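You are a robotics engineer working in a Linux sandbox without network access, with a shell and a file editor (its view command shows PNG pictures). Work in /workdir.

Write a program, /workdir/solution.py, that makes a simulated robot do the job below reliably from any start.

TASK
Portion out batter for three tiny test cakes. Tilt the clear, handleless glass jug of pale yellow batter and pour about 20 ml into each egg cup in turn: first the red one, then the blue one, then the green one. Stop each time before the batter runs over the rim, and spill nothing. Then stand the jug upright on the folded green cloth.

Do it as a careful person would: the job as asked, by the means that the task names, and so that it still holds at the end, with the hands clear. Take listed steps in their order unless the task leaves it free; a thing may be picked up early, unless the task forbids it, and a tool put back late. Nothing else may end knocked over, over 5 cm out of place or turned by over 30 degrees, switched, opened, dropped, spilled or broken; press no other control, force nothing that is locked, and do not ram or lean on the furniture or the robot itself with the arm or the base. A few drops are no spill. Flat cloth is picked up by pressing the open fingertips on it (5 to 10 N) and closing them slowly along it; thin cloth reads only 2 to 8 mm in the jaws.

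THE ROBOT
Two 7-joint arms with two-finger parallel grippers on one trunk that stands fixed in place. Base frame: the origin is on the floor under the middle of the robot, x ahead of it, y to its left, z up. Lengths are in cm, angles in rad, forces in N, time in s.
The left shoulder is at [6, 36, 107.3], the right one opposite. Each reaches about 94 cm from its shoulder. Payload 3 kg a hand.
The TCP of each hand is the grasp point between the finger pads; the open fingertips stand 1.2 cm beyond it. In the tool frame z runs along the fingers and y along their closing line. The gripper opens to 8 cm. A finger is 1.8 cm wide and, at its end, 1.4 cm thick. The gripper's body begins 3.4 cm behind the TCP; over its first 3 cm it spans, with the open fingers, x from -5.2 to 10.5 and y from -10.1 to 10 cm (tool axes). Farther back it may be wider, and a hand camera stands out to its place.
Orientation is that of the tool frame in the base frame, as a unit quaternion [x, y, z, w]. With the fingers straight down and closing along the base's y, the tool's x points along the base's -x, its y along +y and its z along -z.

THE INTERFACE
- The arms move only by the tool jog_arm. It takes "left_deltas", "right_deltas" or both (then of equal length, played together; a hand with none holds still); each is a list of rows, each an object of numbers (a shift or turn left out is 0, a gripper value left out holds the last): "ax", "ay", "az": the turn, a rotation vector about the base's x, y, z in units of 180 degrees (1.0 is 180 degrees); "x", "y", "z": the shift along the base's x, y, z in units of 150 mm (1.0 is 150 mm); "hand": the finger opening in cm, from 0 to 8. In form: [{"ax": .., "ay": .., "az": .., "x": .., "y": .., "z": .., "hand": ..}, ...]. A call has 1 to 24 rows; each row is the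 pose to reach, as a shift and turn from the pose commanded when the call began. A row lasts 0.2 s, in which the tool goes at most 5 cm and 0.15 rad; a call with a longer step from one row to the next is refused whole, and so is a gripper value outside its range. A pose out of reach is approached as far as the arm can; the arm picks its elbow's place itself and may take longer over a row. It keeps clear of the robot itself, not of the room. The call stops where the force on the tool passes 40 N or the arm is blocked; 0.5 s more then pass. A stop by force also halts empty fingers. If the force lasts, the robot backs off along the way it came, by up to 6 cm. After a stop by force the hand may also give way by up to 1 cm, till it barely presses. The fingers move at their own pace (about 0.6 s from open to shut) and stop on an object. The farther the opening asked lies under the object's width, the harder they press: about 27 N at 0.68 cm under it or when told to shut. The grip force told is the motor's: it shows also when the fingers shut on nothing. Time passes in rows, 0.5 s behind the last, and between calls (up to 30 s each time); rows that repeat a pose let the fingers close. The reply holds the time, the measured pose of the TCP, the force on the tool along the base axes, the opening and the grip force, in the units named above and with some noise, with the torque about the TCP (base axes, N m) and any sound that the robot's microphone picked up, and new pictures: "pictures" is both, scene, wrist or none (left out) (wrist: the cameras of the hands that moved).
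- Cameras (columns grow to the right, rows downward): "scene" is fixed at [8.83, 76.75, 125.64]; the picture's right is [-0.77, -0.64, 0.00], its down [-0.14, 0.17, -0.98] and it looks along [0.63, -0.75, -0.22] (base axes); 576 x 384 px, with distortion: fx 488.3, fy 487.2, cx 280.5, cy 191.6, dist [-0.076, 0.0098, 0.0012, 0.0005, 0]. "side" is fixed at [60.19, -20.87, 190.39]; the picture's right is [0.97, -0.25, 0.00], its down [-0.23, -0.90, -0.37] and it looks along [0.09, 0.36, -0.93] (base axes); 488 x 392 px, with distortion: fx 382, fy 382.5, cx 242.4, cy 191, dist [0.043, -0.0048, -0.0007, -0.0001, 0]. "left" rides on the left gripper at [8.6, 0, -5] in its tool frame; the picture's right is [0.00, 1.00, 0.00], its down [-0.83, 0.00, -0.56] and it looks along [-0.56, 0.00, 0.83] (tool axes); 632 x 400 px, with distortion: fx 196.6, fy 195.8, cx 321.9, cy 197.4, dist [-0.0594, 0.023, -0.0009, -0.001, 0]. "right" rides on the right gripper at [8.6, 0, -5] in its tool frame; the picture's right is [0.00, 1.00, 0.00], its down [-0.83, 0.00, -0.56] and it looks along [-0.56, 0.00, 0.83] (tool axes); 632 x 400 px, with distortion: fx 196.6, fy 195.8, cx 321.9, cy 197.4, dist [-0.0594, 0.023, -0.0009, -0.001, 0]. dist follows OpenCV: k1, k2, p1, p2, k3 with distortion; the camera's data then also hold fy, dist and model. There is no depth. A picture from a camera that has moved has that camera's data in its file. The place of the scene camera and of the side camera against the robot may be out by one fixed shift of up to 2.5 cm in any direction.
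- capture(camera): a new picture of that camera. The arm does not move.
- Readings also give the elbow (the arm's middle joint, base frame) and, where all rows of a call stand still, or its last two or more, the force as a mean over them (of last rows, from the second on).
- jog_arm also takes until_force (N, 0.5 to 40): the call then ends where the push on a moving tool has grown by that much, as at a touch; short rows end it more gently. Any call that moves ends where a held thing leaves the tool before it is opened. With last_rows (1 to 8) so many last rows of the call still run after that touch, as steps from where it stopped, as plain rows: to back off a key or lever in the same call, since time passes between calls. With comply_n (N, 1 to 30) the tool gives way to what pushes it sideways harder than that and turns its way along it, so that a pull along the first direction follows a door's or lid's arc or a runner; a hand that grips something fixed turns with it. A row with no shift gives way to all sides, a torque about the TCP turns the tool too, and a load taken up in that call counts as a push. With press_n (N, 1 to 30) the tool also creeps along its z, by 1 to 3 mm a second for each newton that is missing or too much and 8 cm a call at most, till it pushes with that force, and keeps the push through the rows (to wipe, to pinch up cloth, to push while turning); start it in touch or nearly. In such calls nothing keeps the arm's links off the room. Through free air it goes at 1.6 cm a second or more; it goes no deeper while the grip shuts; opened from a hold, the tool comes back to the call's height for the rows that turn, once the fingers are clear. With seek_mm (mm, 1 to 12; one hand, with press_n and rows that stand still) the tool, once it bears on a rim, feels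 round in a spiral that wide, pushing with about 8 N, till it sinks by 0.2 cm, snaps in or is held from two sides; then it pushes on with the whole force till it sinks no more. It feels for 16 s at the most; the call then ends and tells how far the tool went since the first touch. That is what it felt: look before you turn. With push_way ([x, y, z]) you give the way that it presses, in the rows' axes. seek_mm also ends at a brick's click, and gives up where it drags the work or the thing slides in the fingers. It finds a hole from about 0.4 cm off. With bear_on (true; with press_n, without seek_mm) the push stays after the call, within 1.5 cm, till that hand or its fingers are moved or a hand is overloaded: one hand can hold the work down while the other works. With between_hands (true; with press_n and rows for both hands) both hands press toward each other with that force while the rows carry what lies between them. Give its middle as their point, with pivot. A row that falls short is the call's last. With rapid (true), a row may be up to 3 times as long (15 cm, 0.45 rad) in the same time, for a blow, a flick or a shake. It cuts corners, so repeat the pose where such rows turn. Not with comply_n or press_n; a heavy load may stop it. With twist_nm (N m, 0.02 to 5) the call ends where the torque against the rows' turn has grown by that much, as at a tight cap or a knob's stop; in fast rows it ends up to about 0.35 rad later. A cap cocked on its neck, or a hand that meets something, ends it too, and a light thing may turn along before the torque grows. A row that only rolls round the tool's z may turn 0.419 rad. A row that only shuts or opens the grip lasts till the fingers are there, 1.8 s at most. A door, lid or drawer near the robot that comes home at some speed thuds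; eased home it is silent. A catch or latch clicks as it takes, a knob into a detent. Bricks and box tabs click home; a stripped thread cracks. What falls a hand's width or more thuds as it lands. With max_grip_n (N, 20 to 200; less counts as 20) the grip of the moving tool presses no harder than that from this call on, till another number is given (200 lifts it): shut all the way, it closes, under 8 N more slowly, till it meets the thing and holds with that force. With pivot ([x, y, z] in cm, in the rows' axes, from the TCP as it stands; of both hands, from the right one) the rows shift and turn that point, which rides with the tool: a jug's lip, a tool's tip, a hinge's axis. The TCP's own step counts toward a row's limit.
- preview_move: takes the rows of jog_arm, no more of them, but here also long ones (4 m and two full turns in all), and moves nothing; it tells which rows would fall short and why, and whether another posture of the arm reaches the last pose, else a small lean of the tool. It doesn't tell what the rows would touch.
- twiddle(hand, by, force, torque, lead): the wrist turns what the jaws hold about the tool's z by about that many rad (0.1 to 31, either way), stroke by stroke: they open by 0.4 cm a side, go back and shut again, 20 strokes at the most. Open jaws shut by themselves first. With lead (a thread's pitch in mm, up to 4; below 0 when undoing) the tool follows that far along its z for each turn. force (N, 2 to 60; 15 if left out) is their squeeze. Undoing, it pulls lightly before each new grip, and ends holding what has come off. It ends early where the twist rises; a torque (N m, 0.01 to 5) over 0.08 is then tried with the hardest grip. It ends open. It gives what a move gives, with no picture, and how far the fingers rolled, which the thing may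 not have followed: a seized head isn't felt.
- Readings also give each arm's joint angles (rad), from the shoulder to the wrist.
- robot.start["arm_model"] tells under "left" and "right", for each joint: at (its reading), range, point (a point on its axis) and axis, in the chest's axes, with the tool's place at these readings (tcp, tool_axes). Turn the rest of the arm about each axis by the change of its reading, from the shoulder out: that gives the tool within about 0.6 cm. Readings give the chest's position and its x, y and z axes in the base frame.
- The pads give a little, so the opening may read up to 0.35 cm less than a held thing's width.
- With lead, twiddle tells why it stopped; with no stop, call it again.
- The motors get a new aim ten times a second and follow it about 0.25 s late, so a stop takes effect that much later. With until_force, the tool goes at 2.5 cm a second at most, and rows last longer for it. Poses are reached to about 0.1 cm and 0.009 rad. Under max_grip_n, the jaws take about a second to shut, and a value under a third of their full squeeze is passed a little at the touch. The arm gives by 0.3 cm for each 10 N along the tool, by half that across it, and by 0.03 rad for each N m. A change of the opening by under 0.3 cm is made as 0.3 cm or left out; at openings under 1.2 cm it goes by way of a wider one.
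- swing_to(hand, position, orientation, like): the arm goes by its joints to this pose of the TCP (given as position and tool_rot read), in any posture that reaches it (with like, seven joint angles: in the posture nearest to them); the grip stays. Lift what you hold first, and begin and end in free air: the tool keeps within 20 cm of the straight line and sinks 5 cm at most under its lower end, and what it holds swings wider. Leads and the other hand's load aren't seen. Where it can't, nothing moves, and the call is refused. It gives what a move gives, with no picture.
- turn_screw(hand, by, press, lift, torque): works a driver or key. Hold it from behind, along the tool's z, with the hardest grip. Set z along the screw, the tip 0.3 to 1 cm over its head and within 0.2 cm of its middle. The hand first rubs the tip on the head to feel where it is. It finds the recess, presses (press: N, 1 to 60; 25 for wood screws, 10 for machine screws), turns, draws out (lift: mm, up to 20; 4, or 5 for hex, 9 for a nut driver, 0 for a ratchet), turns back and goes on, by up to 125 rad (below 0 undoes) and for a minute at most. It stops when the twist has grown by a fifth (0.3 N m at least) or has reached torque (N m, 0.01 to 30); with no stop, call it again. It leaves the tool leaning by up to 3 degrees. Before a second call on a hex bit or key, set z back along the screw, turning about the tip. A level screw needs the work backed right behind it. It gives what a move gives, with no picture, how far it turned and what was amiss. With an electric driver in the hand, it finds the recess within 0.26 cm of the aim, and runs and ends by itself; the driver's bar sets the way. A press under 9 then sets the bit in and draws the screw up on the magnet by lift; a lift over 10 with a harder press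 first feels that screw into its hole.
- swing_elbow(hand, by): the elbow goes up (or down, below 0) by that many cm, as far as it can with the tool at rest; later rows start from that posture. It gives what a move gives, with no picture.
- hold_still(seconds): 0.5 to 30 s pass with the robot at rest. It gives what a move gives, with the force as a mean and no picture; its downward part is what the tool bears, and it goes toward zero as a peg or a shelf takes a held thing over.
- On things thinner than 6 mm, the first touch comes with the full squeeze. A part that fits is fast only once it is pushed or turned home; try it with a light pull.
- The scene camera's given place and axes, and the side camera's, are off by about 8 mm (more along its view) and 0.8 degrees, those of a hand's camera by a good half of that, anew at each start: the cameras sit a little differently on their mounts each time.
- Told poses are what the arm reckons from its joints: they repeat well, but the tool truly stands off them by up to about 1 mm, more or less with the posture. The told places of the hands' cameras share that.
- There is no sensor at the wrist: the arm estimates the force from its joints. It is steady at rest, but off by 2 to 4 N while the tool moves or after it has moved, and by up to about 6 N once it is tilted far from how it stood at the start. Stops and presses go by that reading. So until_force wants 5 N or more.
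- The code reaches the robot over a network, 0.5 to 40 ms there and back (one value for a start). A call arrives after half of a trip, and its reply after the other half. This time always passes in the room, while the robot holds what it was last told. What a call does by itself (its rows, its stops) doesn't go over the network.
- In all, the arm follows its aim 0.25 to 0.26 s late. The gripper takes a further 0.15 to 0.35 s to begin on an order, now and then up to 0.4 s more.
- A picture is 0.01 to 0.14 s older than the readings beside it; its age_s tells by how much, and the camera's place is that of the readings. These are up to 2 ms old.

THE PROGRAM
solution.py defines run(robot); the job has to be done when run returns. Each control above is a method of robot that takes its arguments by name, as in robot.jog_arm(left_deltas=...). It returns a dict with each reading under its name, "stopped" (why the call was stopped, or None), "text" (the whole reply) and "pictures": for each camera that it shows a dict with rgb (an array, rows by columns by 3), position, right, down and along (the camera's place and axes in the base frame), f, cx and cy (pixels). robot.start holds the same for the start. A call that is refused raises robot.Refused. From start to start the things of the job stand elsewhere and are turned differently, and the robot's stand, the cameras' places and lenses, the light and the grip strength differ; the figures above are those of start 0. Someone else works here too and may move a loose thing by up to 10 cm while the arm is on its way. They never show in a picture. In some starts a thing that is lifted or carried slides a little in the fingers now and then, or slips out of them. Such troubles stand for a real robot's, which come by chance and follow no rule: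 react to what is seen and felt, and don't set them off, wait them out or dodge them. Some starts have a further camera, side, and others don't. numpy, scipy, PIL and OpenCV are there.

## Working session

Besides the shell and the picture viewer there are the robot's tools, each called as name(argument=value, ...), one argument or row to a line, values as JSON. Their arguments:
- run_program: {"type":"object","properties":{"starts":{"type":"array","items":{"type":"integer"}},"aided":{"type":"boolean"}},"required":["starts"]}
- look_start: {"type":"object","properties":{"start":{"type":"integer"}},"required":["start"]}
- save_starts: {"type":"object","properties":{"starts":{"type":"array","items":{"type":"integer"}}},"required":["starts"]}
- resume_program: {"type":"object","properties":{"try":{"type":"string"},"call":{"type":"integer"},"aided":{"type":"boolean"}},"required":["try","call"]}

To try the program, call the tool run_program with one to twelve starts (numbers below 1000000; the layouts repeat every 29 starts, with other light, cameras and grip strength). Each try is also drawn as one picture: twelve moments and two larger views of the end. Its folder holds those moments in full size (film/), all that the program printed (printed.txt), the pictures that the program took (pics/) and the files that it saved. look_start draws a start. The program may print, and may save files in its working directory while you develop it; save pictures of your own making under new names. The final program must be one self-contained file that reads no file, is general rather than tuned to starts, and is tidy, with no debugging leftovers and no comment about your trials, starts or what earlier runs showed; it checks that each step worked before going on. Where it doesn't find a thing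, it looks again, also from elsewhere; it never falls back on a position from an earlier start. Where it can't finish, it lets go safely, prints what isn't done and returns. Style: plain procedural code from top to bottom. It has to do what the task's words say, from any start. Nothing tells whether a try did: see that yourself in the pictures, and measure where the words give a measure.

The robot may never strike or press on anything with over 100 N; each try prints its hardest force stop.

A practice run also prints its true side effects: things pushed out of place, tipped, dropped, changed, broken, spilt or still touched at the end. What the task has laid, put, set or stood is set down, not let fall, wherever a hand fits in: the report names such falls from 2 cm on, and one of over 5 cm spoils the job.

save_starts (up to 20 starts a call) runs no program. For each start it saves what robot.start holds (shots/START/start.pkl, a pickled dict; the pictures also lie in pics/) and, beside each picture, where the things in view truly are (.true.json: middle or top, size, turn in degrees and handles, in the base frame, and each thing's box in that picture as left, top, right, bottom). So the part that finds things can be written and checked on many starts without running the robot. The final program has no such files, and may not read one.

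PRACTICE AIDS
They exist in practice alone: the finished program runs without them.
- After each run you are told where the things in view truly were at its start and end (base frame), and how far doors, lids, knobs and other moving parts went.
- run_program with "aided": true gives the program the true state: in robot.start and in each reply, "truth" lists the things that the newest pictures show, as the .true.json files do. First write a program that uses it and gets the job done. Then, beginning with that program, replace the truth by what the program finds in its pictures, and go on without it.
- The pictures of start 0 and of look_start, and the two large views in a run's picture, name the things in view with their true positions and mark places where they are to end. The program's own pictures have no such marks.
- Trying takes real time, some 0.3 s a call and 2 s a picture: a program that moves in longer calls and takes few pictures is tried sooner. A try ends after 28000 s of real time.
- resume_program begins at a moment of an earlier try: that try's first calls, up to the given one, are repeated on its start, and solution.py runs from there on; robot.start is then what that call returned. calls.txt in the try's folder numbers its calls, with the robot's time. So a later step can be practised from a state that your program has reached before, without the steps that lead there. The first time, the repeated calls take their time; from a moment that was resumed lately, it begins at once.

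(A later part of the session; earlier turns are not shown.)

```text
[22] t=29.7 fit_surface [0.52 0.02 0.7 ] 0.77 level 6.55 slide [-0.13  0.02 -0.25] true [-0.1   0.08 -0.19]
[25] t=35.3 look ('left', 'red') True [61.21 11.61] err [-0.19  0.21]
The red cup holds about 18 ml.
[25] t=35.3 plan_pour blue c14 h84 r0.0 [ 72.   -11.73  98.33 -60.    24.  ]
[29] t=47.2 look ('left', 'blue') True [ 78.61 -21.56] err [0.01 0.04]
[30] t=47.2 fit_surface [0.49 0.04 0.71] 0.73 level 6.55 slide [-0.15  0.04 -0.24] true [-0.11 -0.04 -0.15]
  T[32] in hand [-0.05 -0.01  1.05 -0.99] w 7.67 yaw 31
[33] t=52.7 look ('left', 'blue') True [ 78.62 -21.41] err [0.02 0.19]
The blue cup holds about 18 ml.
[33] t=52.7 plan_pour green c13 h57 r0.0 [ 66.76 -15.89  98.33 -75.    24.  ]
[37] t=65.8 look ('left', 'green') True [ 69.56 -27.03] err [-0.34  0.37]
[38] t=65.8 fit_surface [0.51 0.09 1.  ] 0.75 level 6.55 slide [-0.14  0.09  0.05] true [-0.15 -0.    0.08]
  T[40] in hand [-0.13  0.04  1.31 -1.78] w 7.53 yaw 34
[41] t=72.5 look ('left', 'green') True [ 69.55 -26.93] err [-0.35  0.47]
The green cup holds about 18 ml.
  T[43] in hand [-0.09 -0.    1.34  1.76] w 7.53 yaw 31
[44] t=81.5 fit_surface [ 0.49 -0.02  1.23] 0.90 level 6.55 slide [-0.16 -0.02  0.28] true [-0.19 -0.    0.39]
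[45] t=81.5 look ('left', None) True 
  T[49] in hand [-0.   -0.02  1.41 -0.02] w 8.01 yaw 31
  T[50] jug [72.2  2.1 97. ] 102.0 0 t 91.4
[50] t=91.4 leave_jug [72.21  2.   91.  ] 71 None
[54] t=104.4 look ('left', 'jug') True [72.09  2.11] err [-0.11  0.01]
[56] t=106.4 look ('left', 'jug') True [72.26  2.19] err [0.06 0.09]
  T[59] jug [72.6  2.3 97. ] 103.0 0 t 110.8
[61] t=112.5 fit_surface [ 0.73 -0.    0.84] 0.83 level 6.50 slide [ 0.12 -0.   -0.11] true 
  T[62] in hand [ 0.11  0.12  0.84 -0.07] w 7.53 yaw 32
[62] t=113.5 take_jug ('left', -1) ('left', -1) [71.85  1.92 97.9  33.82 12.  ] w 7.53 f 27.2
[66] t=123.4 fit_surface [ 0.69 -0.04  0.9 ] 0.90 level 6.63 slide [-0.03 -0.04 -0.05] true [ 0.03  0.09 -0.06]
[67] t=123.4 look ('right', 'cloth') True [73.65 45.55] err [-0.05 -0.85]
  T[72] jug [73.8 45.5 98.6] 117.0 0 t 133.5
[72] t=133.5 leave_jug [73.65 45.55 92.7 ] 48 None
[74] t=135.3 look ('left', 'jug') True [73.47 45.58] err [-0.33  0.08]
The jug stands on the cloth.
end 76 140.6

start 3: the program ran to its end; ended at 136 s after 72 calls; force stops 0; side effects: none; picture: runs/015_start3/film.png
truly, at the start (base frame, cm): jug of waffle batter middle [71.8, 6.9, 97.0], turned -38.0 degrees; egg cup middle [68.8, -3.8, 93.1], turned -143.0 degrees; egg cup middle [82.1, -12.0, 93.1], turned -129.0 degrees; egg cup middle [62.8, -27.0, 93.1], turned -131.0 degrees; folded cleaning cloth middle [72.1, 26.3, 91.8], turned 134.0 degrees; hob power key middle [64.4, -48.0, 91.6], slid to -0.0 (shut 0.0, open 0.2); hob minus key middle [64.4, -52.0, 91.6], slid to -0.0 (shut 0.0, open 0.2); hob plus key middle [64.4, -56.0, 91.6], slid to -0.0 (shut 0.0, open 0.2)
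truly, at the end (base frame, cm): jug of waffle batter middle [72.1, 26.5, 98.6], turned -46.0 degrees; egg cup middle [68.8, -3.8, 93.1], turned -143.0 degrees; egg cup middle [82.1, -12.0, 93.1], turned -129.0 degrees; egg cup middle [62.8, -27.0, 93.1], turned -131.0 degrees; folded cleaning cloth middle [72.1, 26.3, 91.8], turned 134.0 degrees; hob power key middle [64.4, -48.0, 91.6], slid to -0.0 (shut 0.0, open 0.2); hob minus key middle [64.4, -52.0, 91.6], slid to -0.0 (shut 0.0, open 0.2); hob plus key middle [64.4, -56.0, 91.6], slid to -0.0 (shut 0.0, open 0.2); air fryer timer dial middle [83.3, 64.5, 112.9], turned to 0.0 degrees (shut 0.0, open 270.0)
truly, parts that move: hob power key slides from 0 (shut) to 2 (open) mm: -0 at the start, -0 to -0 on the way, -0 at the end; hob minus key slides from 0 (shut) to 2 (open) mm: -0 at the start, -0 to -0 on the way, -0 at the end; hob plus key slides from 0 (shut) to 2 (open) mm: -0 at the start, -0 to -0 on the way, -0 at the end; air fryer timer dial turns from 0 (shut) to 270 (open) degrees: 0 at the start, 0 to 0 on the way, 0 at the end; hob one zone key slides from 0 (shut) to 2 (open) mm: -0 at the start, -0 to -0 on the way, -0 at the end; hob two zone key slides from 0 (shut) to 2 (open) mm: -0 at the start, -0 to -0 on the way, -0 at the end; hob three zone key slides from 0 (shut) to 2 (open) mm: -0 at the start, -0 to -0 on the way, -0 at the end; top tableware drawer slides from 0 (shut) to 450 (open) mm: 0 at the start, 0 to 0 on the way, 0 at the end
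hand [-0.2  -0.01  0.91  4.98] w 7.5 yaw 0
[17] t=26.5 fit_surface [-0.67  0.02  0.79] 0.92 level 5.51 slide [-0.28  0.02 -0.16] true [-0.32 -0.01 -0.05]
[18] t=26.5 camera_mount [ 0.12  0.25 -0.49  0.07 -0.15  0.17] 1.00
[18] t=26.5 look ('left', None) True 
  T[22] in hand [-0.34  0.    0.79  1.92] w 8.0 yaw 0
  T[23] jug [ 76.9 -21.7  97. ] -40.0 0 t 36.6
[23] t=36.6 leave_jug [ 77.13 -22.    91.  ] -40 None
[28] t=48.4 look ('right', 'jug') True [ 76.72 -21.61] err [-0.18  0.09]
[30] t=50.5 look ('right', 'jug') True [ 76.85 -21.63] err [-0.05  0.07]
  T[33] jug [ 76.8 -21.4  97. ] -39.0 0 t 55.1
[35] t=57.0 fit_surface [-0.42 -0.07  0.79] 0.68 level 5.44 slide [ 0.04 -0.07 -0.16] true 
  T[36] in hand [ 0.14  0.    0.74 -0.05] w 7.83 yaw 18
[36] t=58.0 take_jug ('right', 1) ('right', 1) [ 76.83 -22.12  97.9   87.14  12.  ] w 7.83 f 21.2
[36] t=58.0 plan_pour red c14 h80 r0.0 [ 62.91   6.85  98.33 -60.    24.  ]
[39] t=65.3 look ('left', 'red') True [68.99 -3.76] err [0.19 0.04]
[40] t=65.3 fit_surface [-0.39 -0.02  0.7 ] 0.73 level 5.48 slide [ 0.03 -0.02 -0.25] true [ 0.04  0.05 -0.2 ]
  T[42] in hand [-0.55  0.    0.76  0.99] w 7.9 yaw 22
[43] t=71.9 look ('left', 'red') True [68.97 -3.76] err [0.17 0.04]
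The red cup holds about 18 ml.
[43] t=71.9 plan_pour blue c15 h75 r0.0 [ 79.19  -0.27  98.33 -75.    24.  ]
[47] t=82.6 look ('left', 'blue') True [ 82.34 -11.96] err [0.24 0.04]
[48] t=82.6 fit_surface [-1.16  0.01  0.64] 0.77 level 5.48 slide [-0.74  0.01 -0.31] true [-0.7  -0.03 -0.23]
[51] t=89.2 look ('left', 'blue') True [ 82.31 -11.93] err [0.21 0.07]
The blue cup holds about 18 ml.
[51] t=89.2 plan_pour green c14 h62 r0.0 [ 60.07 -15.16  98.33 -75.    24.  ]
[55] t=101.7 look ('left', 'green') True [ 63.12 -27.  ] err [0.32 0.  ]
[56] t=101.7 fit_surface [-1.07 -0.    0.7 ] 0.43 level 5.48 slide [-0.65 -0.   -0.25] true [-0.64  0.05 -0.16]
  T[58] in hand [-0.54 -0.02  0.8  -0.98] w 7.9 yaw 21
[59] t=108.2 look ('left', 'green') True [ 63.07 -27.01] err [ 0.27 -0.01]
The green cup holds about 18 ml.
  T[61] in hand [-1.01 -0.06  0.73  0.91] w 7.94 yaw 18
[63] t=120.2 fit_surface [-1.43 -0.01  0.73] 0.65 level 5.48 slide [-1.01 -0.01 -0.22] true [-1.06  0.04 -0.21]
[64] t=120.2 look ('left', 'cloth') True [72.14 26.66] err [0.04 0.36]
  T[69] jug [72.1 26.5 98.6] -46.0 0 t 130.0
[69] t=130.0 leave_jug [72.14 26.66 92.7 ] 84 None
[71] t=131.7 look ('right', 'jug') True [71.81 26.56] err [-0.29  0.06]
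The jug stands on the cloth.
end 72 136.1

start 5: the program ran to its end; ended at 93 s after 49 calls; force stops 0; side effects: none; picture: runs/015_start5/film.png
truly, at the start (base frame, cm): jug of waffle batter middle [69.3, 2.0, 97.0], turned 23.0 degrees; egg cup middle [65.4, -9.9, 93.1], turned 1.0 degrees; egg cup middle [83.2, -14.0, 93.1], turned -121.0 degrees; egg cup middle [70.0, -21.4, 93.1], turned 158.0 degrees; folded cleaning cloth middle [74.2, 24.6, 91.8], turned 38.0 degrees; hob power key middle [64.4, -48.0, 91.6], slid to -0.0 (shut 0.0, open 0.2); hob minus key middle [64.4, -52.0, 91.6], slid to -0.0 (shut 0.0, open 0.2); hob plus key middle [64.4, -56.0, 91.6], slid to -0.0 (shut 0.0, open 0.2); pepper jar middle [95.5, 36.5, 96.5], turned -70.0 degrees; kitchen roll middle [103.0, 20.0, 102.5], turned -90.0 degrees
truly, at the end (base frame, cm): jug of waffle batter middle [74.0, 24.5, 98.6], turned 12.0 degrees; egg cup middle [65.4, -9.9, 93.1], turned 1.0 degrees; egg cup middle [83.2, -14.0, 93.1], turned -121.0 degrees; egg cup middle [70.0, -21.4, 93.1], turned 158.0 degrees; folded cleaning cloth middle [74.2, 24.6, 91.8], turned 38.0 degrees; hob power key middle [64.4, -48.0, 91.6], slid to -0.0 (shut 0.0, open 0.2); hob minus key middle [64.4, -52.0, 91.6], slid to -0.0 (shut 0.0, open 0.2); hob plus key middle [64.4, -56.0, 91.6], slid to -0.0 (shut 0.0, open 0.2); air fryer timer dial middle [83.3, 64.5, 112.9], turned to 0.0 degrees (shut 0.0, open 270.0)
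truly, parts that move: hob power key slides from 0 (shut) to 2 (open) mm: -0 at the start, -0 to -0 on the way, -0 at the end; hob minus key slides from 0 (shut) to 2 (open) mm: -0 at the start, -0 to -0 on the way, -0 at the end; hob plus key slides from 0 (shut) to 2 (open) mm: -0 at the start, -0 to -0 on the way, -0 at the end; air fryer timer dial turns from 0 (shut) to 270 (open) degrees: 0 at the start, 0 to 0 on the way, 0 at the end; hob one zone key slides from 0 (shut) to 2 (open) mm: -0 at the start, -0 to -0 on the way, -0 at the end; hob two zone key slides from 0 (shut) to 2 (open) mm: -0 at the start, -0 to -0 on the way, -0 at the end; hob three zone key slides from 0 (shut) to 2 (open) mm: -0 at the start, -0 to -0 on the way, -0 at the end; top tableware drawer slides from 0 (shut) to 450 (open) mm: 0 at the start, 0 to 0 on the way, 0 at the end
t 0.0
[2] t=0.0 search {'red': [64.8, -10.3], 'blue': [83.2, -14.4], 'green': [69.3, -21.8], 'jug': [68.4, 1.8], 'cloth': [73.3, 24.5]}
[6] t=9.1 camera_mount [-0.78  0.47  0.61 -0.08  0.07 -0.31] 1.00
[6] t=9.1 look ('right', 'jug') True [69.35  1.81] err [ 0.05 -0.19]
[8] t=11.2 look ('right', 'jug') True [69.27  2.  ] err [-0.03 -0.  ]
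  T[11] jug [69.2  2.3 97. ] 23.0 0 t 15.7
[13] t=17.6 fit_surface [ 1.35 -0.07  0.84] 0.78 level 7.21 slide [ 0.03 -0.07 -0.11] true 
  T[14] in hand [ 0.09  0.    0.92 -0.05] w 7.8 yaw 23
[14] t=18.8 take_jug ('right', 1) ('right', 1) [ 69.42   1.52  97.9  107.19  12.  ] w 7.8 f 29.0
[14] t=18.8 plan_pour red c14 h69 r0.0 [ 59.4    0.26  98.33 -60.    24.  ]
[17] t=26.8 camera_mount [-0.58  0.02  0.32  0.02 -0.36  0.24] 1.00
[17] t=26.8 look ('left', 'red') True [65.26 -9.97] err [-0.14 -0.07]
[18] t=26.8 fit_surface [ 1.21 -0.01  0.76] 0.68 level 7.25 slide [-0.14 -0.01 -0.19] true [-0.09 -0.02 -0.12]
[21] t=32.5 look ('left', 'red') True [65.23 -9.99] err [-0.17 -0.09]
The red cup holds about 18 ml.
[21] t=32.5 plan_pour blue c13 h65 r0.0 [ 77.27  -4.22  98.33 -60.    24.  ]
[25] t=44.0 look ('left', 'blue') True [ 83.23 -13.89] err [0.03 0.11]
[26] t=44.0 fit_surface [ 1.18 -0.04  0.72] 0.73 level 7.25 slide [-0.17 -0.04 -0.23] true [-0.06  0.01 -0.09]
  T[28] in hand [ 0.04 -0.07  1.14 -0.92] w 7.65 yaw 26
[29] t=50.1 look ('left', 'blue') True [ 83.24 -13.94] err [0.04 0.06]
The blue cup holds about 18 ml.
[29] t=50.1 plan_pour green c16 h58 r0.0 [ 66.27  -7.17 101.33 -75.    24.  ]
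  T[31] in hand [-0.03  0.01  1.51 -0.13] w 7.5 yaw 30
[33] t=61.7 look ('left', 'green') True [ 69.9  -21.06] err [-0.1   0.34]
[34] t=61.7 fit_surface [1.08 0.04 1.38] 0.82 level 7.25 slide [-0.27  0.04  0.43] true [-0.18 -0.06  0.57]
  T[36] in hand [-0.07 -0.04  1.87 -2.98] w 7.5 yaw 33
[37] t=67.3 look ('left', 'green') True [ 69.92 -21.06] err [-0.08  0.34]
The green cup holds about 18 ml.
  T[39] in hand [-0.38 -0.1   2.    0.98] w 7.5 yaw 0
[40] t=77.2 fit_surface [ 0.81 -0.05  2.03] 0.88 level 7.25 slide [-0.54 -0.05  1.08] true [-0.48 -0.1   1.05]
[41] t=77.2 look ('left', 'cloth') True [74.07 25.03] err [-0.13  0.43]
  T[44] in hand [-0.53 -0.1   2.03  2.85] w 7.53 yaw 0
  T[45] in hand [-0.7  -0.04  1.51 -0.2 ] w 8.0 yaw 1
  T[46] jug [74.  24.5 98.6] 12.0 0 t 87.6
[46] t=87.6 leave_jug [74.07 25.03 92.7 ] 83 None
[48] t=89.3 look ('right', 'jug') True [73.99 24.36] err [-0.01 -0.14]
The jug stands on the cloth.
end 49 93.4

start 7: the program ran to its end; ended at 135 s after 73 calls; force stops 0; side effects: none; picture: runs/015_start7/film.png
truly, at the start (base frame, cm): jug of waffle batter middle [71.4, 2.4, 97.0], turned -88.0 degrees; egg cup middle [70.8, -11.9, 93.1], turned 91.0 degrees; egg cup middle [78.2, -19.6, 93.1], turned 18.0 degrees; egg cup middle [61.7, -24.1, 93.1], turned 15.0 degrees; folded cleaning cloth middle [79.5, 39.1, 91.8], turned -84.0 degrees; hob power key middle [64.4, -48.0, 91.6], slid to -0.0 (shut 0.0, open 0.2); hob minus key middle [64.4, -52.0, 91.6], slid to -0.0 (shut 0.0, open 0.2); hob plus key middle [64.4, -56.0, 91.6], slid to -0.0 (shut 0.0, open 0.2)
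truly, at the end (base frame, cm): jug of waffle batter middle [79.6, 39.0, 98.6], turned -61.0 degrees; egg cup middle [70.8, -11.9, 93.1], turned 91.0 degrees; egg cup middle [78.2, -19.6, 93.1], turned 18.0 degrees; egg cup middle [61.7, -24.1, 93.1], turned 15.0 degrees; folded cleaning cloth middle [79.5, 39.1, 91.8], turned -84.0 degrees; hob power key middle [64.4, -48.0, 91.6], slid to -0.0 (shut 0.0, open 0.2); hob minus key middle [64.4, -52.0, 91.6], slid to -0.0 (shut 0.0, open 0.2); hob plus key middle [64.4, -56.0, 91.6], slid to -0.0 (shut 0.0, open 0.2); air fryer timer dial middle [83.3, 64.5, 112.9], turned to 0.0 degrees (shut 0.0, open 270.0)
truly, parts that move: hob power key slides from 0 (shut) to 2 (open) mm: -0 at the start, -0 to -0 on the way, -0 at the end; hob minus key slides from 0 (shut) to 2 (open) mm: -0 at the start, -0 to -0 on the way, -0 at the end; hob plus key slides from 0 (shut) to 2 (open) mm: -0 at the start, -0 to -0 on the way, -0 at the end; air fryer timer dial turns from 0 (shut) to 270 (open) degrees: 0 at the start, 0 to 0 on the way, 0 at the end; hob one zone key slides from 0 (shut) to 2 (open) mm: -0 at the start, -0 to -0 on the way, -0 at the end; hob two zone key slides from 0 (shut) to 2 (open) mm: -0 at the start, -0 to -0 on the way, -0 at the end; hob three zone key slides from 0 (shut) to 2 (open) mm: -0 at the start, -0 to -0 on the way, -0 at the end; top tableware drawer slides from 0 (shut) to 450 (open) mm: 0 at the start, 0 to 0 on the way, 0 at the end
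4 0.26]
  T[13] jug [71.7  3.  97. ] -89.0 0 t 17.8
[15] t=19.7 fit_surface [1.02 0.02 0.88] 0.98 level 6.64 slide [ 0.28  0.02 -0.07] true 
  T[16] in hand [ 0.17  0.04  0.89 -0.02] w 7.61 yaw 30
[16] t=20.7 take_jug ('right', 1) ('right', 1) [71.3   2.22 97.9  61.43 12.  ] w 7.61 f 33.1
[16] t=20.7 plan_pour red c16 h84 r0.0 [ 64.73  -3.05  98.33 -60.    24.  ]
[19] t=29.0 camera_mount [-0.24 -0.2   0.46 -0.03 -0.54  0.32] 1.00
[19] t=29.0 look ('left', 'red') True [ 70.83 -12.18] err [ 0.03 -0.28]
[20] t=29.0 fit_surface [0.89 0.01 0.85] 0.77 level 6.92 slide [-0.13  0.01 -0.1 ] true [ 0.05  0.05 -0.05]
[23] t=34.7 look ('left', 'red') True [ 70.85 -12.09] err [ 0.05 -0.19]
The red cup holds about 18 ml.
[23] t=34.7 plan_pour blue c16 h61 r0.0 [ 70.37  -7.79 101.33 -60.    24.  ]
[27] t=45.7 look ('left', 'blue') True [ 78.16 -19.79] err [-0.04 -0.19]
[28] t=45.7 fit_surface [0.96 0.07 0.84] 0.82 level 6.92 slide [-0.06  0.07 -0.11] true [0.04 0.05 0.02]
[31] t=51.3 look ('left', 'blue') True [ 78.16 -19.65] err [-0.04 -0.05]
The blue cup holds about 18 ml.
[31] t=51.3 plan_pour green c13 h57 r0.0 [ 58.73 -12.63  98.33 -75.    24.  ]
[35] t=63.1 look ('left', 'green') True [ 61.7  -24.23] err [ 0.   -0.13]
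[36] t=63.1 fit_surface [0.95 0.05 0.85] 0.67 level 6.92 slide [-0.07  0.05 -0.1 ] true [ 0.09  0.03 -0.01]
[39] t=68.7 look ('left', 'green') True [ 61.7  -24.28] err [-0.   -0.18]
The green cup holds about 18 ml.
[42] t=79.1 fit_surface [0.95 0.07 0.95] 0.95 level 6.92 slide [-0.08  0.07 -0.  ] true [-0.    0.04 -0.02]
[43] t=79.1 look ('left', None) True 
  T[48] jug [66.7 11.  97. ] -86.0 0 t 89.2
[48] t=89.2 leave_jug [66.7 11.  91. ] 64 None
[52] t=101.5 look ('left', 'jug') True [66.84 11.15] err [0.14 0.15]
[54] t=103.8 look ('left', 'jug') True [66.85 11.  ] err [ 0.15 -0.  ]
  T[57] jug [67.1 11.2 97. ] -86.0 0 t 108.9
[59] t=110.7 fit_surface [ 0.93 -0.02  0.92] 1.00 level 6.80 slide [ 0.03 -0.02 -0.03] true 
  T[60] in hand [ 0.07 -0.03  0.92 -0.03] w 7.51 yaw 3
[60] t=111.6 take_jug ('left', -1) ('left', -1) [66.38 10.84 97.9  18.62 12.  ] w 7.51 f 32.6
[63] t=118.7 fit_surface [0.88 0.03 0.87] 1.00 level 6.83 slide [-0.05  0.03 -0.08] true [ 0.01 -0.01 -0.06]
[64] t=118.7 look ('right', 'cloth') True [79.71 38.97] err [ 0.21 -0.13]
  T[69] jug [79.6 39.  98.6] -61.0 0 t 128.5
[69] t=128.5 leave_jug [79.71 38.97 92.7 ] 44 None
[71] t=130.3 look ('left', 'jug') True [79.49 38.95] err [-0.11 -0.05]
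The jug stands on the cloth.
end 73 135.0

start 9: the program ran to its end; ended at 136 s after 72 calls; force stops 0; side effects: none; picture: runs/015_start9/film.png
truly, at the start (base frame, cm): jug of waffle batter middle [68.8, 11.1, 97.0], turned -132.0 degrees; egg cup middle [72.4, -8.0, 93.1], turned -130.0 degrees; egg cup middle [86.3, -20.0, 93.1], turned -50.0 degrees; egg cup middle [72.4, -31.0, 93.1], turned -149.0 degrees; folded cleaning cloth middle [80.6, 42.4, 91.8], turned -38.0 degrees; hob power key middle [69.4, -53.0, 91.6], slid to -0.0 (shut 0.0, open 0.2); hob minus key middle [69.4, -57.0, 91.6], slid to -0.0 (shut 0.0, open 0.2)
truly, at the end (base frame, cm): jug of waffle batter middle [79.7, 41.5, 98.6], turned -127.0 degrees; egg cup middle [72.4, -8.0, 93.1], turned -130.0 degrees; egg cup middle [86.3, -20.0, 93.1], turned -50.0 degrees; egg cup middle [72.4, -31.0, 93.1], turned -149.0 degrees; folded cleaning cloth middle [80.6, 42.4, 91.8], turned -38.0 degrees; air fryer timer dial middle [88.3, 59.5, 112.9], turned to 0.0 degrees (shut 0.0, open 270.0)
truly, parts that move: hob power key slides from 0 (shut) to 2 (open) mm: -0 at the start, -0 to -0 on the way, -0 at the end; hob minus key slides from 0 (shut) to 2 (open) mm: -0 at the start, -0 to -0 on the way, -0 at the end; air fryer timer dial turns from 0 (shut) to 270 (open) degrees: 0 at the start, 0 to 0 on the way, 0 at the end; hob plus key slides from 0 (shut) to 2 (open) mm: -0 at the start, -0 to -0 on the way, -0 at the end; hob one zone key slides from 0 (shut) to 2 (open) mm: -0 at the start, -0 to -0 on the way, -0 at the end; top tableware drawer slides from 0 (shut) to 450 (open) mm: 0 at the start, 0 to 0 on the way, 0 at the end; top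 hob drawer slides from 0 (shut) to 450 (open) mm: 0 at the start, 0 to 0 on the way, 0 at the end; hob two zone key slides from 0 (shut) to 2 (open) mm: -0 at the start, -0 to -0 on the way, -0 at the end
1] jug [68.9 11.5 97. ] -131.0 0 t 15.2
[13] t=17.2 fit_surface [ 0.63 -0.04  0.89] 0.93 level 6.36 slide [ 0.17 -0.04 -0.06] true 
  T[14] in hand [ 0.03  0.02  0.9  -0.06] w 7.6 yaw 6
[14] t=18.3 take_jug ('right', 1) ('right', 1) [68.63 10.74 97.9  78.34 12.  ] w 7.6 f 23.8
[14] t=18.3 plan_pour red c13 h72 r0.0 [ 66.11   2.22  98.33 -60.    24.  ]
[17] t=26.6 camera_mount [-0.07 -0.15  0.1  -0.29 -0.71  0.27] 1.00
[17] t=26.6 look ('left', 'red') True [72.59 -7.95] err [0.19 0.05]
[18] t=26.6 fit_surface [ 0.49 -0.12  0.85] 0.82 level 6.53 slide [-0.15 -0.12 -0.1 ] true [-0.04 -0.01 -0.01]
[21] t=32.3 look ('left', 'red') True [72.58 -7.97] err [0.18 0.03]
The red cup holds about 18 ml.
[21] t=32.3 plan_pour blue c14 h64 r0.0 [ 82.56  -8.56  98.33 -75.    24.  ]
[25] t=44.0 look ('left', 'blue') True [ 86.32 -19.93] err [0.02 0.07]
[26] t=44.0 fit_surface [ 0.47 -0.08  0.84] 0.88 level 6.53 slide [-0.16 -0.08 -0.11] true [-0.1  -0.02 -0.  ]
[29] t=49.6 look ('left', 'blue') True [ 86.29 -19.92] err [-0.01  0.08]
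The blue cup holds about 18 ml.
[29] t=49.6 plan_pour green c16 h53 r0.0 [ 68.33 -16.5  101.33 -75.    24.  ]
[33] t=62.4 look ('left', 'green') True [ 72.64 -31.04] err [ 0.24 -0.04]
[34] t=62.4 fit_surface [ 0.52 -0.11  0.86] 0.58 level 6.53 slide [-0.12 -0.11 -0.09] true [-0.09 -0.03 -0.09]
[37] t=68.0 look ('left', 'green') True [ 72.66 -31.03] err [ 0.26 -0.03]
The green cup holds about 18 ml.
[41] t=81.8 fit_surface [ 0.44 -0.09  0.9 ] 0.93 level 6.53 slide [-0.19 -0.09 -0.05] true [-0.02 -0.02 -0.06]
[42] t=81.8 look ('left', None) True 
  T[47] jug [76.7 20.  97. ] -145.0 0 t 91.6
[47] t=91.6 leave_jug [76.73 20.   91.  ] 64 None
[51] t=103.7 look ('left', 'jug') True [76.83 20.22] err [0.13 0.22]
[53] t=105.7 look ('left', 'jug') True [76.95 20.13] err [0.25 0.13]
  T[56] jug [77.2 20.3 97. ] -145.0 0 t 110.2
[58] t=111.9 fit_surface [ 0.71 -0.11  0.93] 0.97 level 6.55 slide [ 0.06 -0.11 -0.02] true 
  T[59] in hand [ 0.07 -0.03  0.8  -0.01] w 7.63 yaw 7
[59] t=112.9 take_jug ('left', -1) ('left', -1) [76.51 19.89 97.9  28.25 12.  ] w 7.63 f 23.6
[62] t=119.6 fit_surface [ 0.68 -0.09  0.97] 0.93 level 6.61 slide [-0.03 -0.09  0.02] true [ 0.   -0.   -0.13]
[63] t=119.6 look ('right', 'cloth') True [79.74 41.55] err [-0.86 -0.85]
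  T[68] jug [79.7 41.5 98.6] -127.0 0 t 129.4
[68] t=129.4 leave_jug [79.74 41.55 92.7 ] 46 None
[70] t=131.1 look ('left', 'jug') True [79.64 41.77] err [-0.06  0.27]
The jug stands on the cloth.
end 72 136.2

start 10: the program ran to its end; ended at 139 s after 71 calls; force stops 0; side effects: none; picture: runs/015_start10/film.png
truly, at the start (base frame, cm): jug of waffle batter middle [68.4, 11.5, 97.0], turned -5.0 degrees; egg cup middle [65.9, -13.0, 93.1], turned 166.0 degrees; egg cup middle [70.2, -25.1, 93.1], turned 136.0 degrees; egg cup middle [64.2, -32.4, 93.1], turned -92.0 degrees; folded cleaning cloth middle [70.8, 37.2, 91.8], turned -22.0 degrees; hob power key middle [59.4, -53.0, 91.6], slid to -0.0 (shut 0.0, open 0.2); hob minus key middle [59.4, -57.0, 91.6], slid to -0.0 (shut 0.0, open 0.2); hob plus key middle [59.4, -61.0, 91.6], slid to -0.0 (shut 0.0, open 0.2)
truly, at the end (base frame, cm): jug of waffle batter middle [70.4, 36.5, 98.6], turned 13.0 degrees; egg cup middle [65.9, -13.0, 93.1], turned 166.0 degrees; egg cup middle [70.2, -25.1, 93.1], turned 136.0 degrees; egg cup middle [64.2, -32.4, 93.1], turned -92.0 degrees; folded cleaning cloth middle [70.8, 37.2, 91.8], turned -22.0 degrees; air fryer timer dial middle [78.3, 59.5, 112.9], turned to 0.0 degrees (shut 0.0, open 270.0); hob power key middle [59.4, -53.0, 91.6], slid to -0.0 (shut 0.0, open 0.2); hob minus key middle [59.4, -57.0, 91.6], slid to -0.0 (shut 0.0, open 0.2); hob plus key middle [59.4, -61.0, 91.6], slid to -0.0 (shut 0.0, open 0.2); air fryer temperature dial middle [78.3, 68.5, 112.9], turned to 0.0 degrees (shut 0.0, open 270.0); hob one zone key middle [59.4, -67.0, 91.6], slid to -0.0 (shut 0.0, open 0.2); hob two zone key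 middle [59.4, -71.0, 91.6], slid to -0.0 (shut 0.0, open 0.2); paprika jar middle [90.0, 42.5, 96.5], turned -70.0 degrees; air fryer basket middle [84.7, 64.0, 99.3], slid to 0.0 (shut 0.0, open 17.0); pepper jar middle [90.5, 31.5, 96.5], turned -70.0 degrees; marjoram jar middle [91.5, 37.0, 96.5], turned -70.0 degrees
truly, parts that move: hob power key slides from 0 (shut) to 2 (open) mm: -0 at the start, -0 to -0 on the way, -0 at the end; hob minus key slides from 0 (shut) to 2 (open) mm: -0 at the start, -0 to -0 on the way, -0 at the end; hob plus key slides from 0 (shut) to 2 (open) mm: -0 at the start, -0 to -0 on the way, -0 at the end; air fryer timer dial turns from 0 (shut) to 270 (open) degrees: 0 at the start, 0 to 0 on the way, 0 at the end; air fryer temperature dial turns from 0 (shut) to 270 (open) degrees: 0 at the start, 0 to 0 on the way, 0 at the end; air fryer basket slides from 0 (shut) to 170 (open) mm: 0 at the start, 0 to 0 on the way, 0 at the end; hob one zone key slides from 0 (shut) to 2 (open) mm: -0 at the start, -0 to -0 on the way, -0 at the end; hob two zone key slides from 0 (shut) to 2 (open) mm: -0 at the start, -0 to -0 on the way, -0 at the end
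  0.02]
  T[11] jug [68.5 11.8 97. ] -6.0 0 t 15.2
[13] t=17.1 fit_surface [ 0.02 -0.05  0.89] 0.85 level 5.92 slide [-0.01 -0.05 -0.06] true 
  T[14] in hand [ 0.06  0.14  0.89 -0.06] w 7.49 yaw 34
[14] t=18.1 take_jug ('right', 1) ('right', 1) [68.13 11.06 97.9  67.65 12.  ] w 7.49 f 29.6
[14] t=18.1 plan_pour red c16 h74 r0.0 [ 60.04  -2.93  98.33 -60.    24.  ]
[17] t=27.5 camera_mount [ 0.76  0.55 -0.28 -0.2  -0.86  0.14] 1.00
[17] t=27.5 look ('left', 'red') True [ 65.97 -12.94] err [0.07 0.06]
[18] t=27.5 fit_surface [0.02 0.02 0.93] 0.80 level 5.92 slide [ 0.    0.02 -0.02] true [-0.02 -0.02 -0.1 ]
[21] t=35.0 look ('left', 'red') True [ 65.96 -12.95] err [0.06 0.05]
The red cup holds about 18 ml.
[21] t=35.0 plan_pour blue c36 h86 r2.0 [ 66.56 -10.99 101.33 -75.    24.  ]
[25] t=46.6 look ('left', 'blue') True [ 70.39 -25.1 ] err [ 0.19 -0.  ]
[26] t=46.6 fit_surface [0.02 0.03 0.89] 0.75 level 5.92 slide [ 0.01  0.03 -0.06] true [-0.11  0.07 -0.14]
[29] t=53.2 look ('left', 'blue') True [ 70.39 -25.11] err [ 0.19 -0.01]
The blue cup holds about 18 ml.
[29] t=53.2 plan_pour green c16 h53 r0.0 [ 60.55 -17.86 101.33 -75.    24.  ]
[33] t=65.2 look ('left', 'green') True [ 64.1 -31.9] err [-0.1  0.5]
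[34] t=65.2 fit_surface [0.03 0.02 0.86] 0.68 level 5.92 slide [ 0.01  0.02 -0.09] true [-0.05  0.08 -0.06]
[37] t=72.6 look ('left', 'green') True [ 64.33 -32.34] err [0.13 0.06]
The green cup holds about 18 ml.
[40] t=84.1 fit_surface [-0.02 -0.02  0.92] 0.83 level 5.92 slide [-0.04 -0.02 -0.03] true [ 0.    0.08 -0.  ]
[41] t=84.1 look ('left', None) True 
  T[46] jug [69.4 14.  97. ] -9.0 0 t 94.1
[46] t=94.1 leave_jug [69.33 14.   91.  ] 64 None
[50] t=106.0 look ('left', 'jug') True [69.32 14.01] err [-0.08  0.01]
[52] t=107.9 look ('left', 'jug') True [69.61 13.99] err [ 0.21 -0.01]
  T[55] jug [69.9 14.2 97. ] -8.0 0 t 112.1
[57] t=114.0 fit_surface [ 0.1  -0.02  0.83] 0.92 level 5.76 slide [ 0.24 -0.02 -0.12] true 
  T[58] in hand [ 0.1  -0.01  0.94 -0.14] w 7.59 yaw 6
[58] t=115.0 take_jug ('left', -1) ('left', -1) [69.15 13.8  97.9  21.84 12.  ] w 7.59 f 30.5
[61] t=122.5 fit_surface [0.06 0.04 0.86] 0.90 level 6.00 slide [-0.04  0.04 -0.09] true [ 0.03 -0.05 -0.1 ]
[62] t=122.5 look ('right', 'cloth') True [70.34 36.46] err [-0.46 -0.74]
  T[67] jug [70.4 36.5 98.6] 13.0 0 t 132.1
[67] t=132.1 leave_jug [70.34 36.46 92.7 ] 42 None
[69] t=133.8 look ('left', 'jug') True [70.3  36.47] err [-0.1  -0.03]
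The jug stands on the cloth.
end 71 138.8

start 11: the program ran to its end; ended at 132 s after 71 calls; force stops 0; side effects: none; picture: runs/015_start11/film.png
truly, at the start (base frame, cm): jug of waffle batter middle [59.9, 13.0, 97.0], turned -177.0 degrees; egg cup middle [58.8, -12.8, 93.1], turned -14.0 degrees; egg cup middle [75.8, -19.1, 93.1], turned -17.0 degrees; egg cup middle [62.0, -24.2, 93.1], turned 144.0 degrees; folded cleaning cloth middle [76.4, 27.0, 91.8], turned 89.0 degrees; hob power key middle [59.4, -48.0, 91.6], slid to -0.0 (shut 0.0, open 0.2); hob minus key middle [59.4, -52.0, 91.6], slid to -0.0 (shut 0.0, open 0.2); pepper jar middle [90.5, 36.5, 96.5], turned -70.0 degrees; hob plus key middle [59.4, -56.0, 91.6], slid to -0.0 (shut 0.0, open 0.2); kitchen roll middle [98.0, 20.0, 102.5], turned -90.0 degrees
truly, at the end (base frame, cm): jug of waffle batter middle [66.9, 7.8, 97.0], turned -161.0 degrees; egg cup middle [59.0, -12.7, 93.1], turned -16.0 degrees; egg cup middle [75.8, -19.1, 93.1], turned -17.0 degrees; egg cup middle [62.0, -24.2, 93.1], turned 144.0 degrees; folded cleaning cloth middle [76.4, 27.0, 91.8], turned 89.0 degrees; hob power key middle [59.4, -48.0, 91.6], slid to -0.0 (shut 0.0, open 0.2); hob minus key middle [59.4, -52.0, 91.6], slid to -0.0 (shut 0.0, open 0.2); hob plus key middle [59.4, -56.0, 91.6], slid to -0.0 (shut 0.0, open 0.2); air fryer timer dial middle [78.3, 64.5, 112.9], turned to 0.0 degrees (shut 0.0, open 270.0); air fryer temperature dial middle [78.3, 73.5, 112.9], turned to 0.0 degrees (shut 0.0, open 270.0); pepper jar middle [90.5, 36.5, 96.5], turned -70.0 degrees; paprika jar middle [90.0, 47.5, 96.5], turned -70.0 degrees; marjoram jar middle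 [91.5, 42.0, 96.5], turned -70.0 degrees
truly, parts that move: hob power key slides from 0 (shut) to 2 (open) mm: -0 at the start, -0 to -0 on the way, -0 at the end; hob minus key slides from 0 (shut) to 2 (open) mm: -0 at the start, -0 to -0 on the way, -0 at the end; hob plus key slides from 0 (shut) to 2 (open) mm: -0 at the start, -0 to -0 on the way, -0 at the end; air fryer timer dial turns from 0 (shut) to 270 (open) degrees: 0 at the start, 0 to 0 on the way, 0 at the end; air fryer temperature dial turns from 0 (shut) to 270 (open) degrees: 0 at the start, 0 to 0 on the way, 0 at the end; hob one zone key slides from 0 (shut) to 2 (open) mm: -0 at the start, -0 to -0 on the way, -0 at the end; hob two zone key slides from 0 (shut) to 2 (open) mm: -0 at the start, -0 to -0 on the way, -0 at the end; hob three zone key slides from 0 (shut) to 2 (open) mm: -0 at the start, -0 to -0 on the way, -0 at the end
'left', 'red') True [ 58.91 -12.78] err [0.11 0.02]
[18] t=27.7 fit_surface [-3.53 -0.1   1.43] 0.53 level 6.78 slide [-4.41 -0.1   0.48] true [-5.01 -0.06  1.5 ]
  T[20] in hand [-4.89 -0.12  2.46  9.83] w 7.96 yaw 35
[21] t=36.1 fit_surface [-4.2  -0.04  2.34] 0.73 level 6.78 slide [-5.08 -0.04  1.39] true [-4.99 -0.12  1.51]
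[22] t=36.1 look ('left', None) True 
  T[26] in hand [-5.37 -0.35  3.26 -0.12] w 7.99 yaw 3
  T[27] jug [66.5  8.9 97. ] -157.0 0 t 45.9
[27] t=45.9 leave_jug [66.91  8.   91.  ] 92 None
[29] t=47.3 look ('right', 'jug') True [66.54  8.93] err [0.04 0.03]
[31] t=49.2 look ('right', 'jug') True [66.46  9.02] err [-0.04  0.12]
  T[34] jug [66.5  9.3 97. ] -157.0 0 t 53.5
[36] t=55.5 fit_surface [0.85 0.01 0.91] 0.92 level 6.72 slide [ 0.03  0.01 -0.04] true 
  T[37] in hand [ 0.06 -0.03  0.93 -0.  ] w 7.51 yaw 3
[37] t=56.4 take_jug ('right', 1) ('right', 1) [66.47  8.52 97.9  91.84 12.  ] w 7.51 f 40.8
[37] t=56.4 plan_pour red c23 h69 r1.0 [ 53.01  -2.55  98.33 -60.    24.  ]
[40] t=65.7 look ('left', 'red') True [ 58.92 -12.73] err [0.12 0.07]
[41] t=65.7 fit_surface [ 0.78 -0.06  0.94] 0.77 level 6.75 slide [-0.07 -0.06 -0.01] true [ 0.04 -0.03 -0.1 ]
[44] t=71.3 look ('left', 'red') True [ 58.92 -12.74] err [0.12 0.06]
The red cup holds about 18 ml.
[44] t=71.3 plan_pour blue c13 h63 r0.0 [ 69.41  -8.79  98.33 -60.    24.  ]
[48] t=84.1 look ('left', 'blue') True [ 75.75 -19.16] err [-0.05 -0.06]
[49] t=84.1 fit_surface [ 0.79 -0.02  0.86] 0.85 level 6.75 slide [-0.06 -0.02 -0.09] true [ 0.03 -0.02  0.02]
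[52] t=89.6 look ('left', 'blue') True [ 75.76 -19.16] err [-0.04 -0.06]
The blue cup holds about 18 ml.
[52] t=89.6 plan_pour green c13 h57 r0.0 [ 59.17 -12.92  98.33 -75.    24.  ]
[56] t=102.6 look ('left', 'green') True [ 62.19 -24.46] err [ 0.19 -0.26]
[57] t=102.6 fit_surface [ 0.75 -0.04  0.91] 0.80 level 6.75 slide [-0.1  -0.04 -0.04] true [ 0.05  0.03 -0.06]
[60] t=108.1 look ('left', 'green') True [ 62.18 -24.45] err [ 0.18 -0.25]
The green cup holds about 18 ml.
[63] t=118.3 fit_surface [ 0.82 -0.03  0.95] 0.87 level 6.75 slide [-0.03 -0.03 -0.  ] true [ 0.02 -0.03  0.  ]
[64] t=118.3 look ('left', None) True 
  T[66] in hand [0.1  0.05 0.9  2.94] w 7.48 yaw 0
  T[68] in hand [-0.01  0.07  0.86  0.83] w 7.99 yaw 0
  T[69] jug [66.9  7.8 97. ] -161.0 0 t 128.0
[69] t=128.0 leave_jug [66.92  8.   91.  ] 92 None
Stopped, because it found no way there; nothing moved. Not done: standing the jug on the cloth.
end 70 132.1

start 15: the program ran to its end; ended at 107 s after 55 calls; force stops 0; side effects: none; picture: runs/015_start15/film.png
truly, at the start (base frame, cm): jug of waffle batter middle [68.3, 6.3, 97.0], turned -144.0 degrees; egg cup middle [64.2, -5.5, 93.1], turned 141.0 degrees; egg cup middle [75.9, -21.0, 93.1], turned 29.0 degrees; egg cup middle [71.7, -29.8, 93.1], turned -66.0 degrees; folded cleaning cloth middle [74.6, 26.3, 91.8], turned 149.0 degrees; hob power key middle [64.4, -53.0, 91.6], slid to -0.0 (shut 0.0, open 0.2); hob minus key middle [64.4, -57.0, 91.6], slid to -0.0 (shut 0.0, open 0.2); hob plus key middle [64.4, -61.0, 91.6], slid to -0.0 (shut 0.0, open 0.2); hob one zone key middle [64.4, -67.0, 91.6], slid to -0.0 (shut 0.0, open 0.2)
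truly, at the end (base frame, cm): jug of waffle batter middle [74.4, 26.6, 98.6], turned -171.0 degrees; egg cup middle [64.2, -5.5, 93.1], turned 141.0 degrees; egg cup middle [75.9, -21.0, 93.1], turned 29.0 degrees; egg cup middle [71.7, -29.8, 93.1], turned -66.0 degrees; folded cleaning cloth middle [74.6, 26.3, 91.8], turned 149.0 degrees; hob power key middle [64.4, -53.0, 91.6], slid to -0.0 (shut 0.0, open 0.2); hob minus key middle [64.4, -57.0, 91.6], slid to -0.0 (shut 0.0, open 0.2); air fryer timer dial middle [83.3, 59.5, 112.9], turned to 0.0 degrees (shut 0.0, open 270.0); hob plus key middle [64.4, -61.0, 91.6], slid to -0.0 (shut 0.0, open 0.2); air fryer temperature dial middle [83.3, 68.5, 112.9], turned to 0.0 degrees (shut 0.0, open 270.0)
truly, parts that move: hob power key slides from 0 (shut) to 2 (open) mm: -0 at the start, -0 to -0 on the way, -0 at the end; hob minus key slides from 0 (shut) to 2 (open) mm: -0 at the start, -0 to -0 on the way, -0 at the end; hob plus key slides from 0 (shut) to 2 (open) mm: -0 at the start, -0 to -0 on the way, -0 at the end; hob one zone key slides from 0 (shut) to 2 (open) mm: -0 at the start, -0 to -0 on the way, -0 at the end; air fryer timer dial turns from 0 (shut) to 270 (open) degrees: 0 at the start, 0 to 0 on the way, 0 at the end; air fryer temperature dial turns from 0 (shut) to 270 (open) degrees: 0 at the start, 0 to 0 on the way, 0 at the end; hob two zone key slides from 0 (shut) to 2 (open) mm: -0 at the start, -0 to -0 on the way, -0 at the end; top tableware drawer slides from 0 (shut) to 450 (open) mm: 0 at the start, 0 to 0 on the way, 0 at the end
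8  93.1] -66.0 0 t 0.0
  T[0] fol [74.6 26.3 91.8] 149.0 0 t 0.0
[2] t=0.0 search {'red': [63.4, -5.7], 'blue': [74.8, -21.4], 'green': [72.3, -32.3], 'jug': [67.5, 6.4], 'cloth': [74.5, 25.2]}
[6] t=8.9 camera_mount [-0.84  0.36  0.44 -0.   -0.25 -0.19] 1.00
[6] t=8.9 look ('right', 'jug') True [68.25  6.53] err [-0.05  0.23]
[8] t=10.9 look ('right', 'jug') True [68.19  6.54] err [-0.11  0.24]
  T[11] jug [68.1  6.9 97. ] -144.0 0 t 15.3
[13] t=17.3 fit_surface [ 1.05 -0.05  0.94] 0.90 level 6.79 slide [ 0.16 -0.05 -0.01] true 
  T[14] in hand [ 0.08  0.02  0.92 -0.05] w 7.5 yaw 2
[14] t=18.3 take_jug ('right', 1) ('right', 1) [ 68.32   6.05  97.9  105.57  12.  ] w 7.5 f 33.9
[14] t=18.3 plan_pour red c13 h73 r0.0 [ 58.36   4.69  98.33 -60.    24.  ]
[17] t=26.1 camera_mount [ 0.07  0.52  0.49 -0.7  -0.65  0.11] 1.00
[17] t=26.1 look ('left', 'red') True [64.34 -5.57] err [ 0.14 -0.07]
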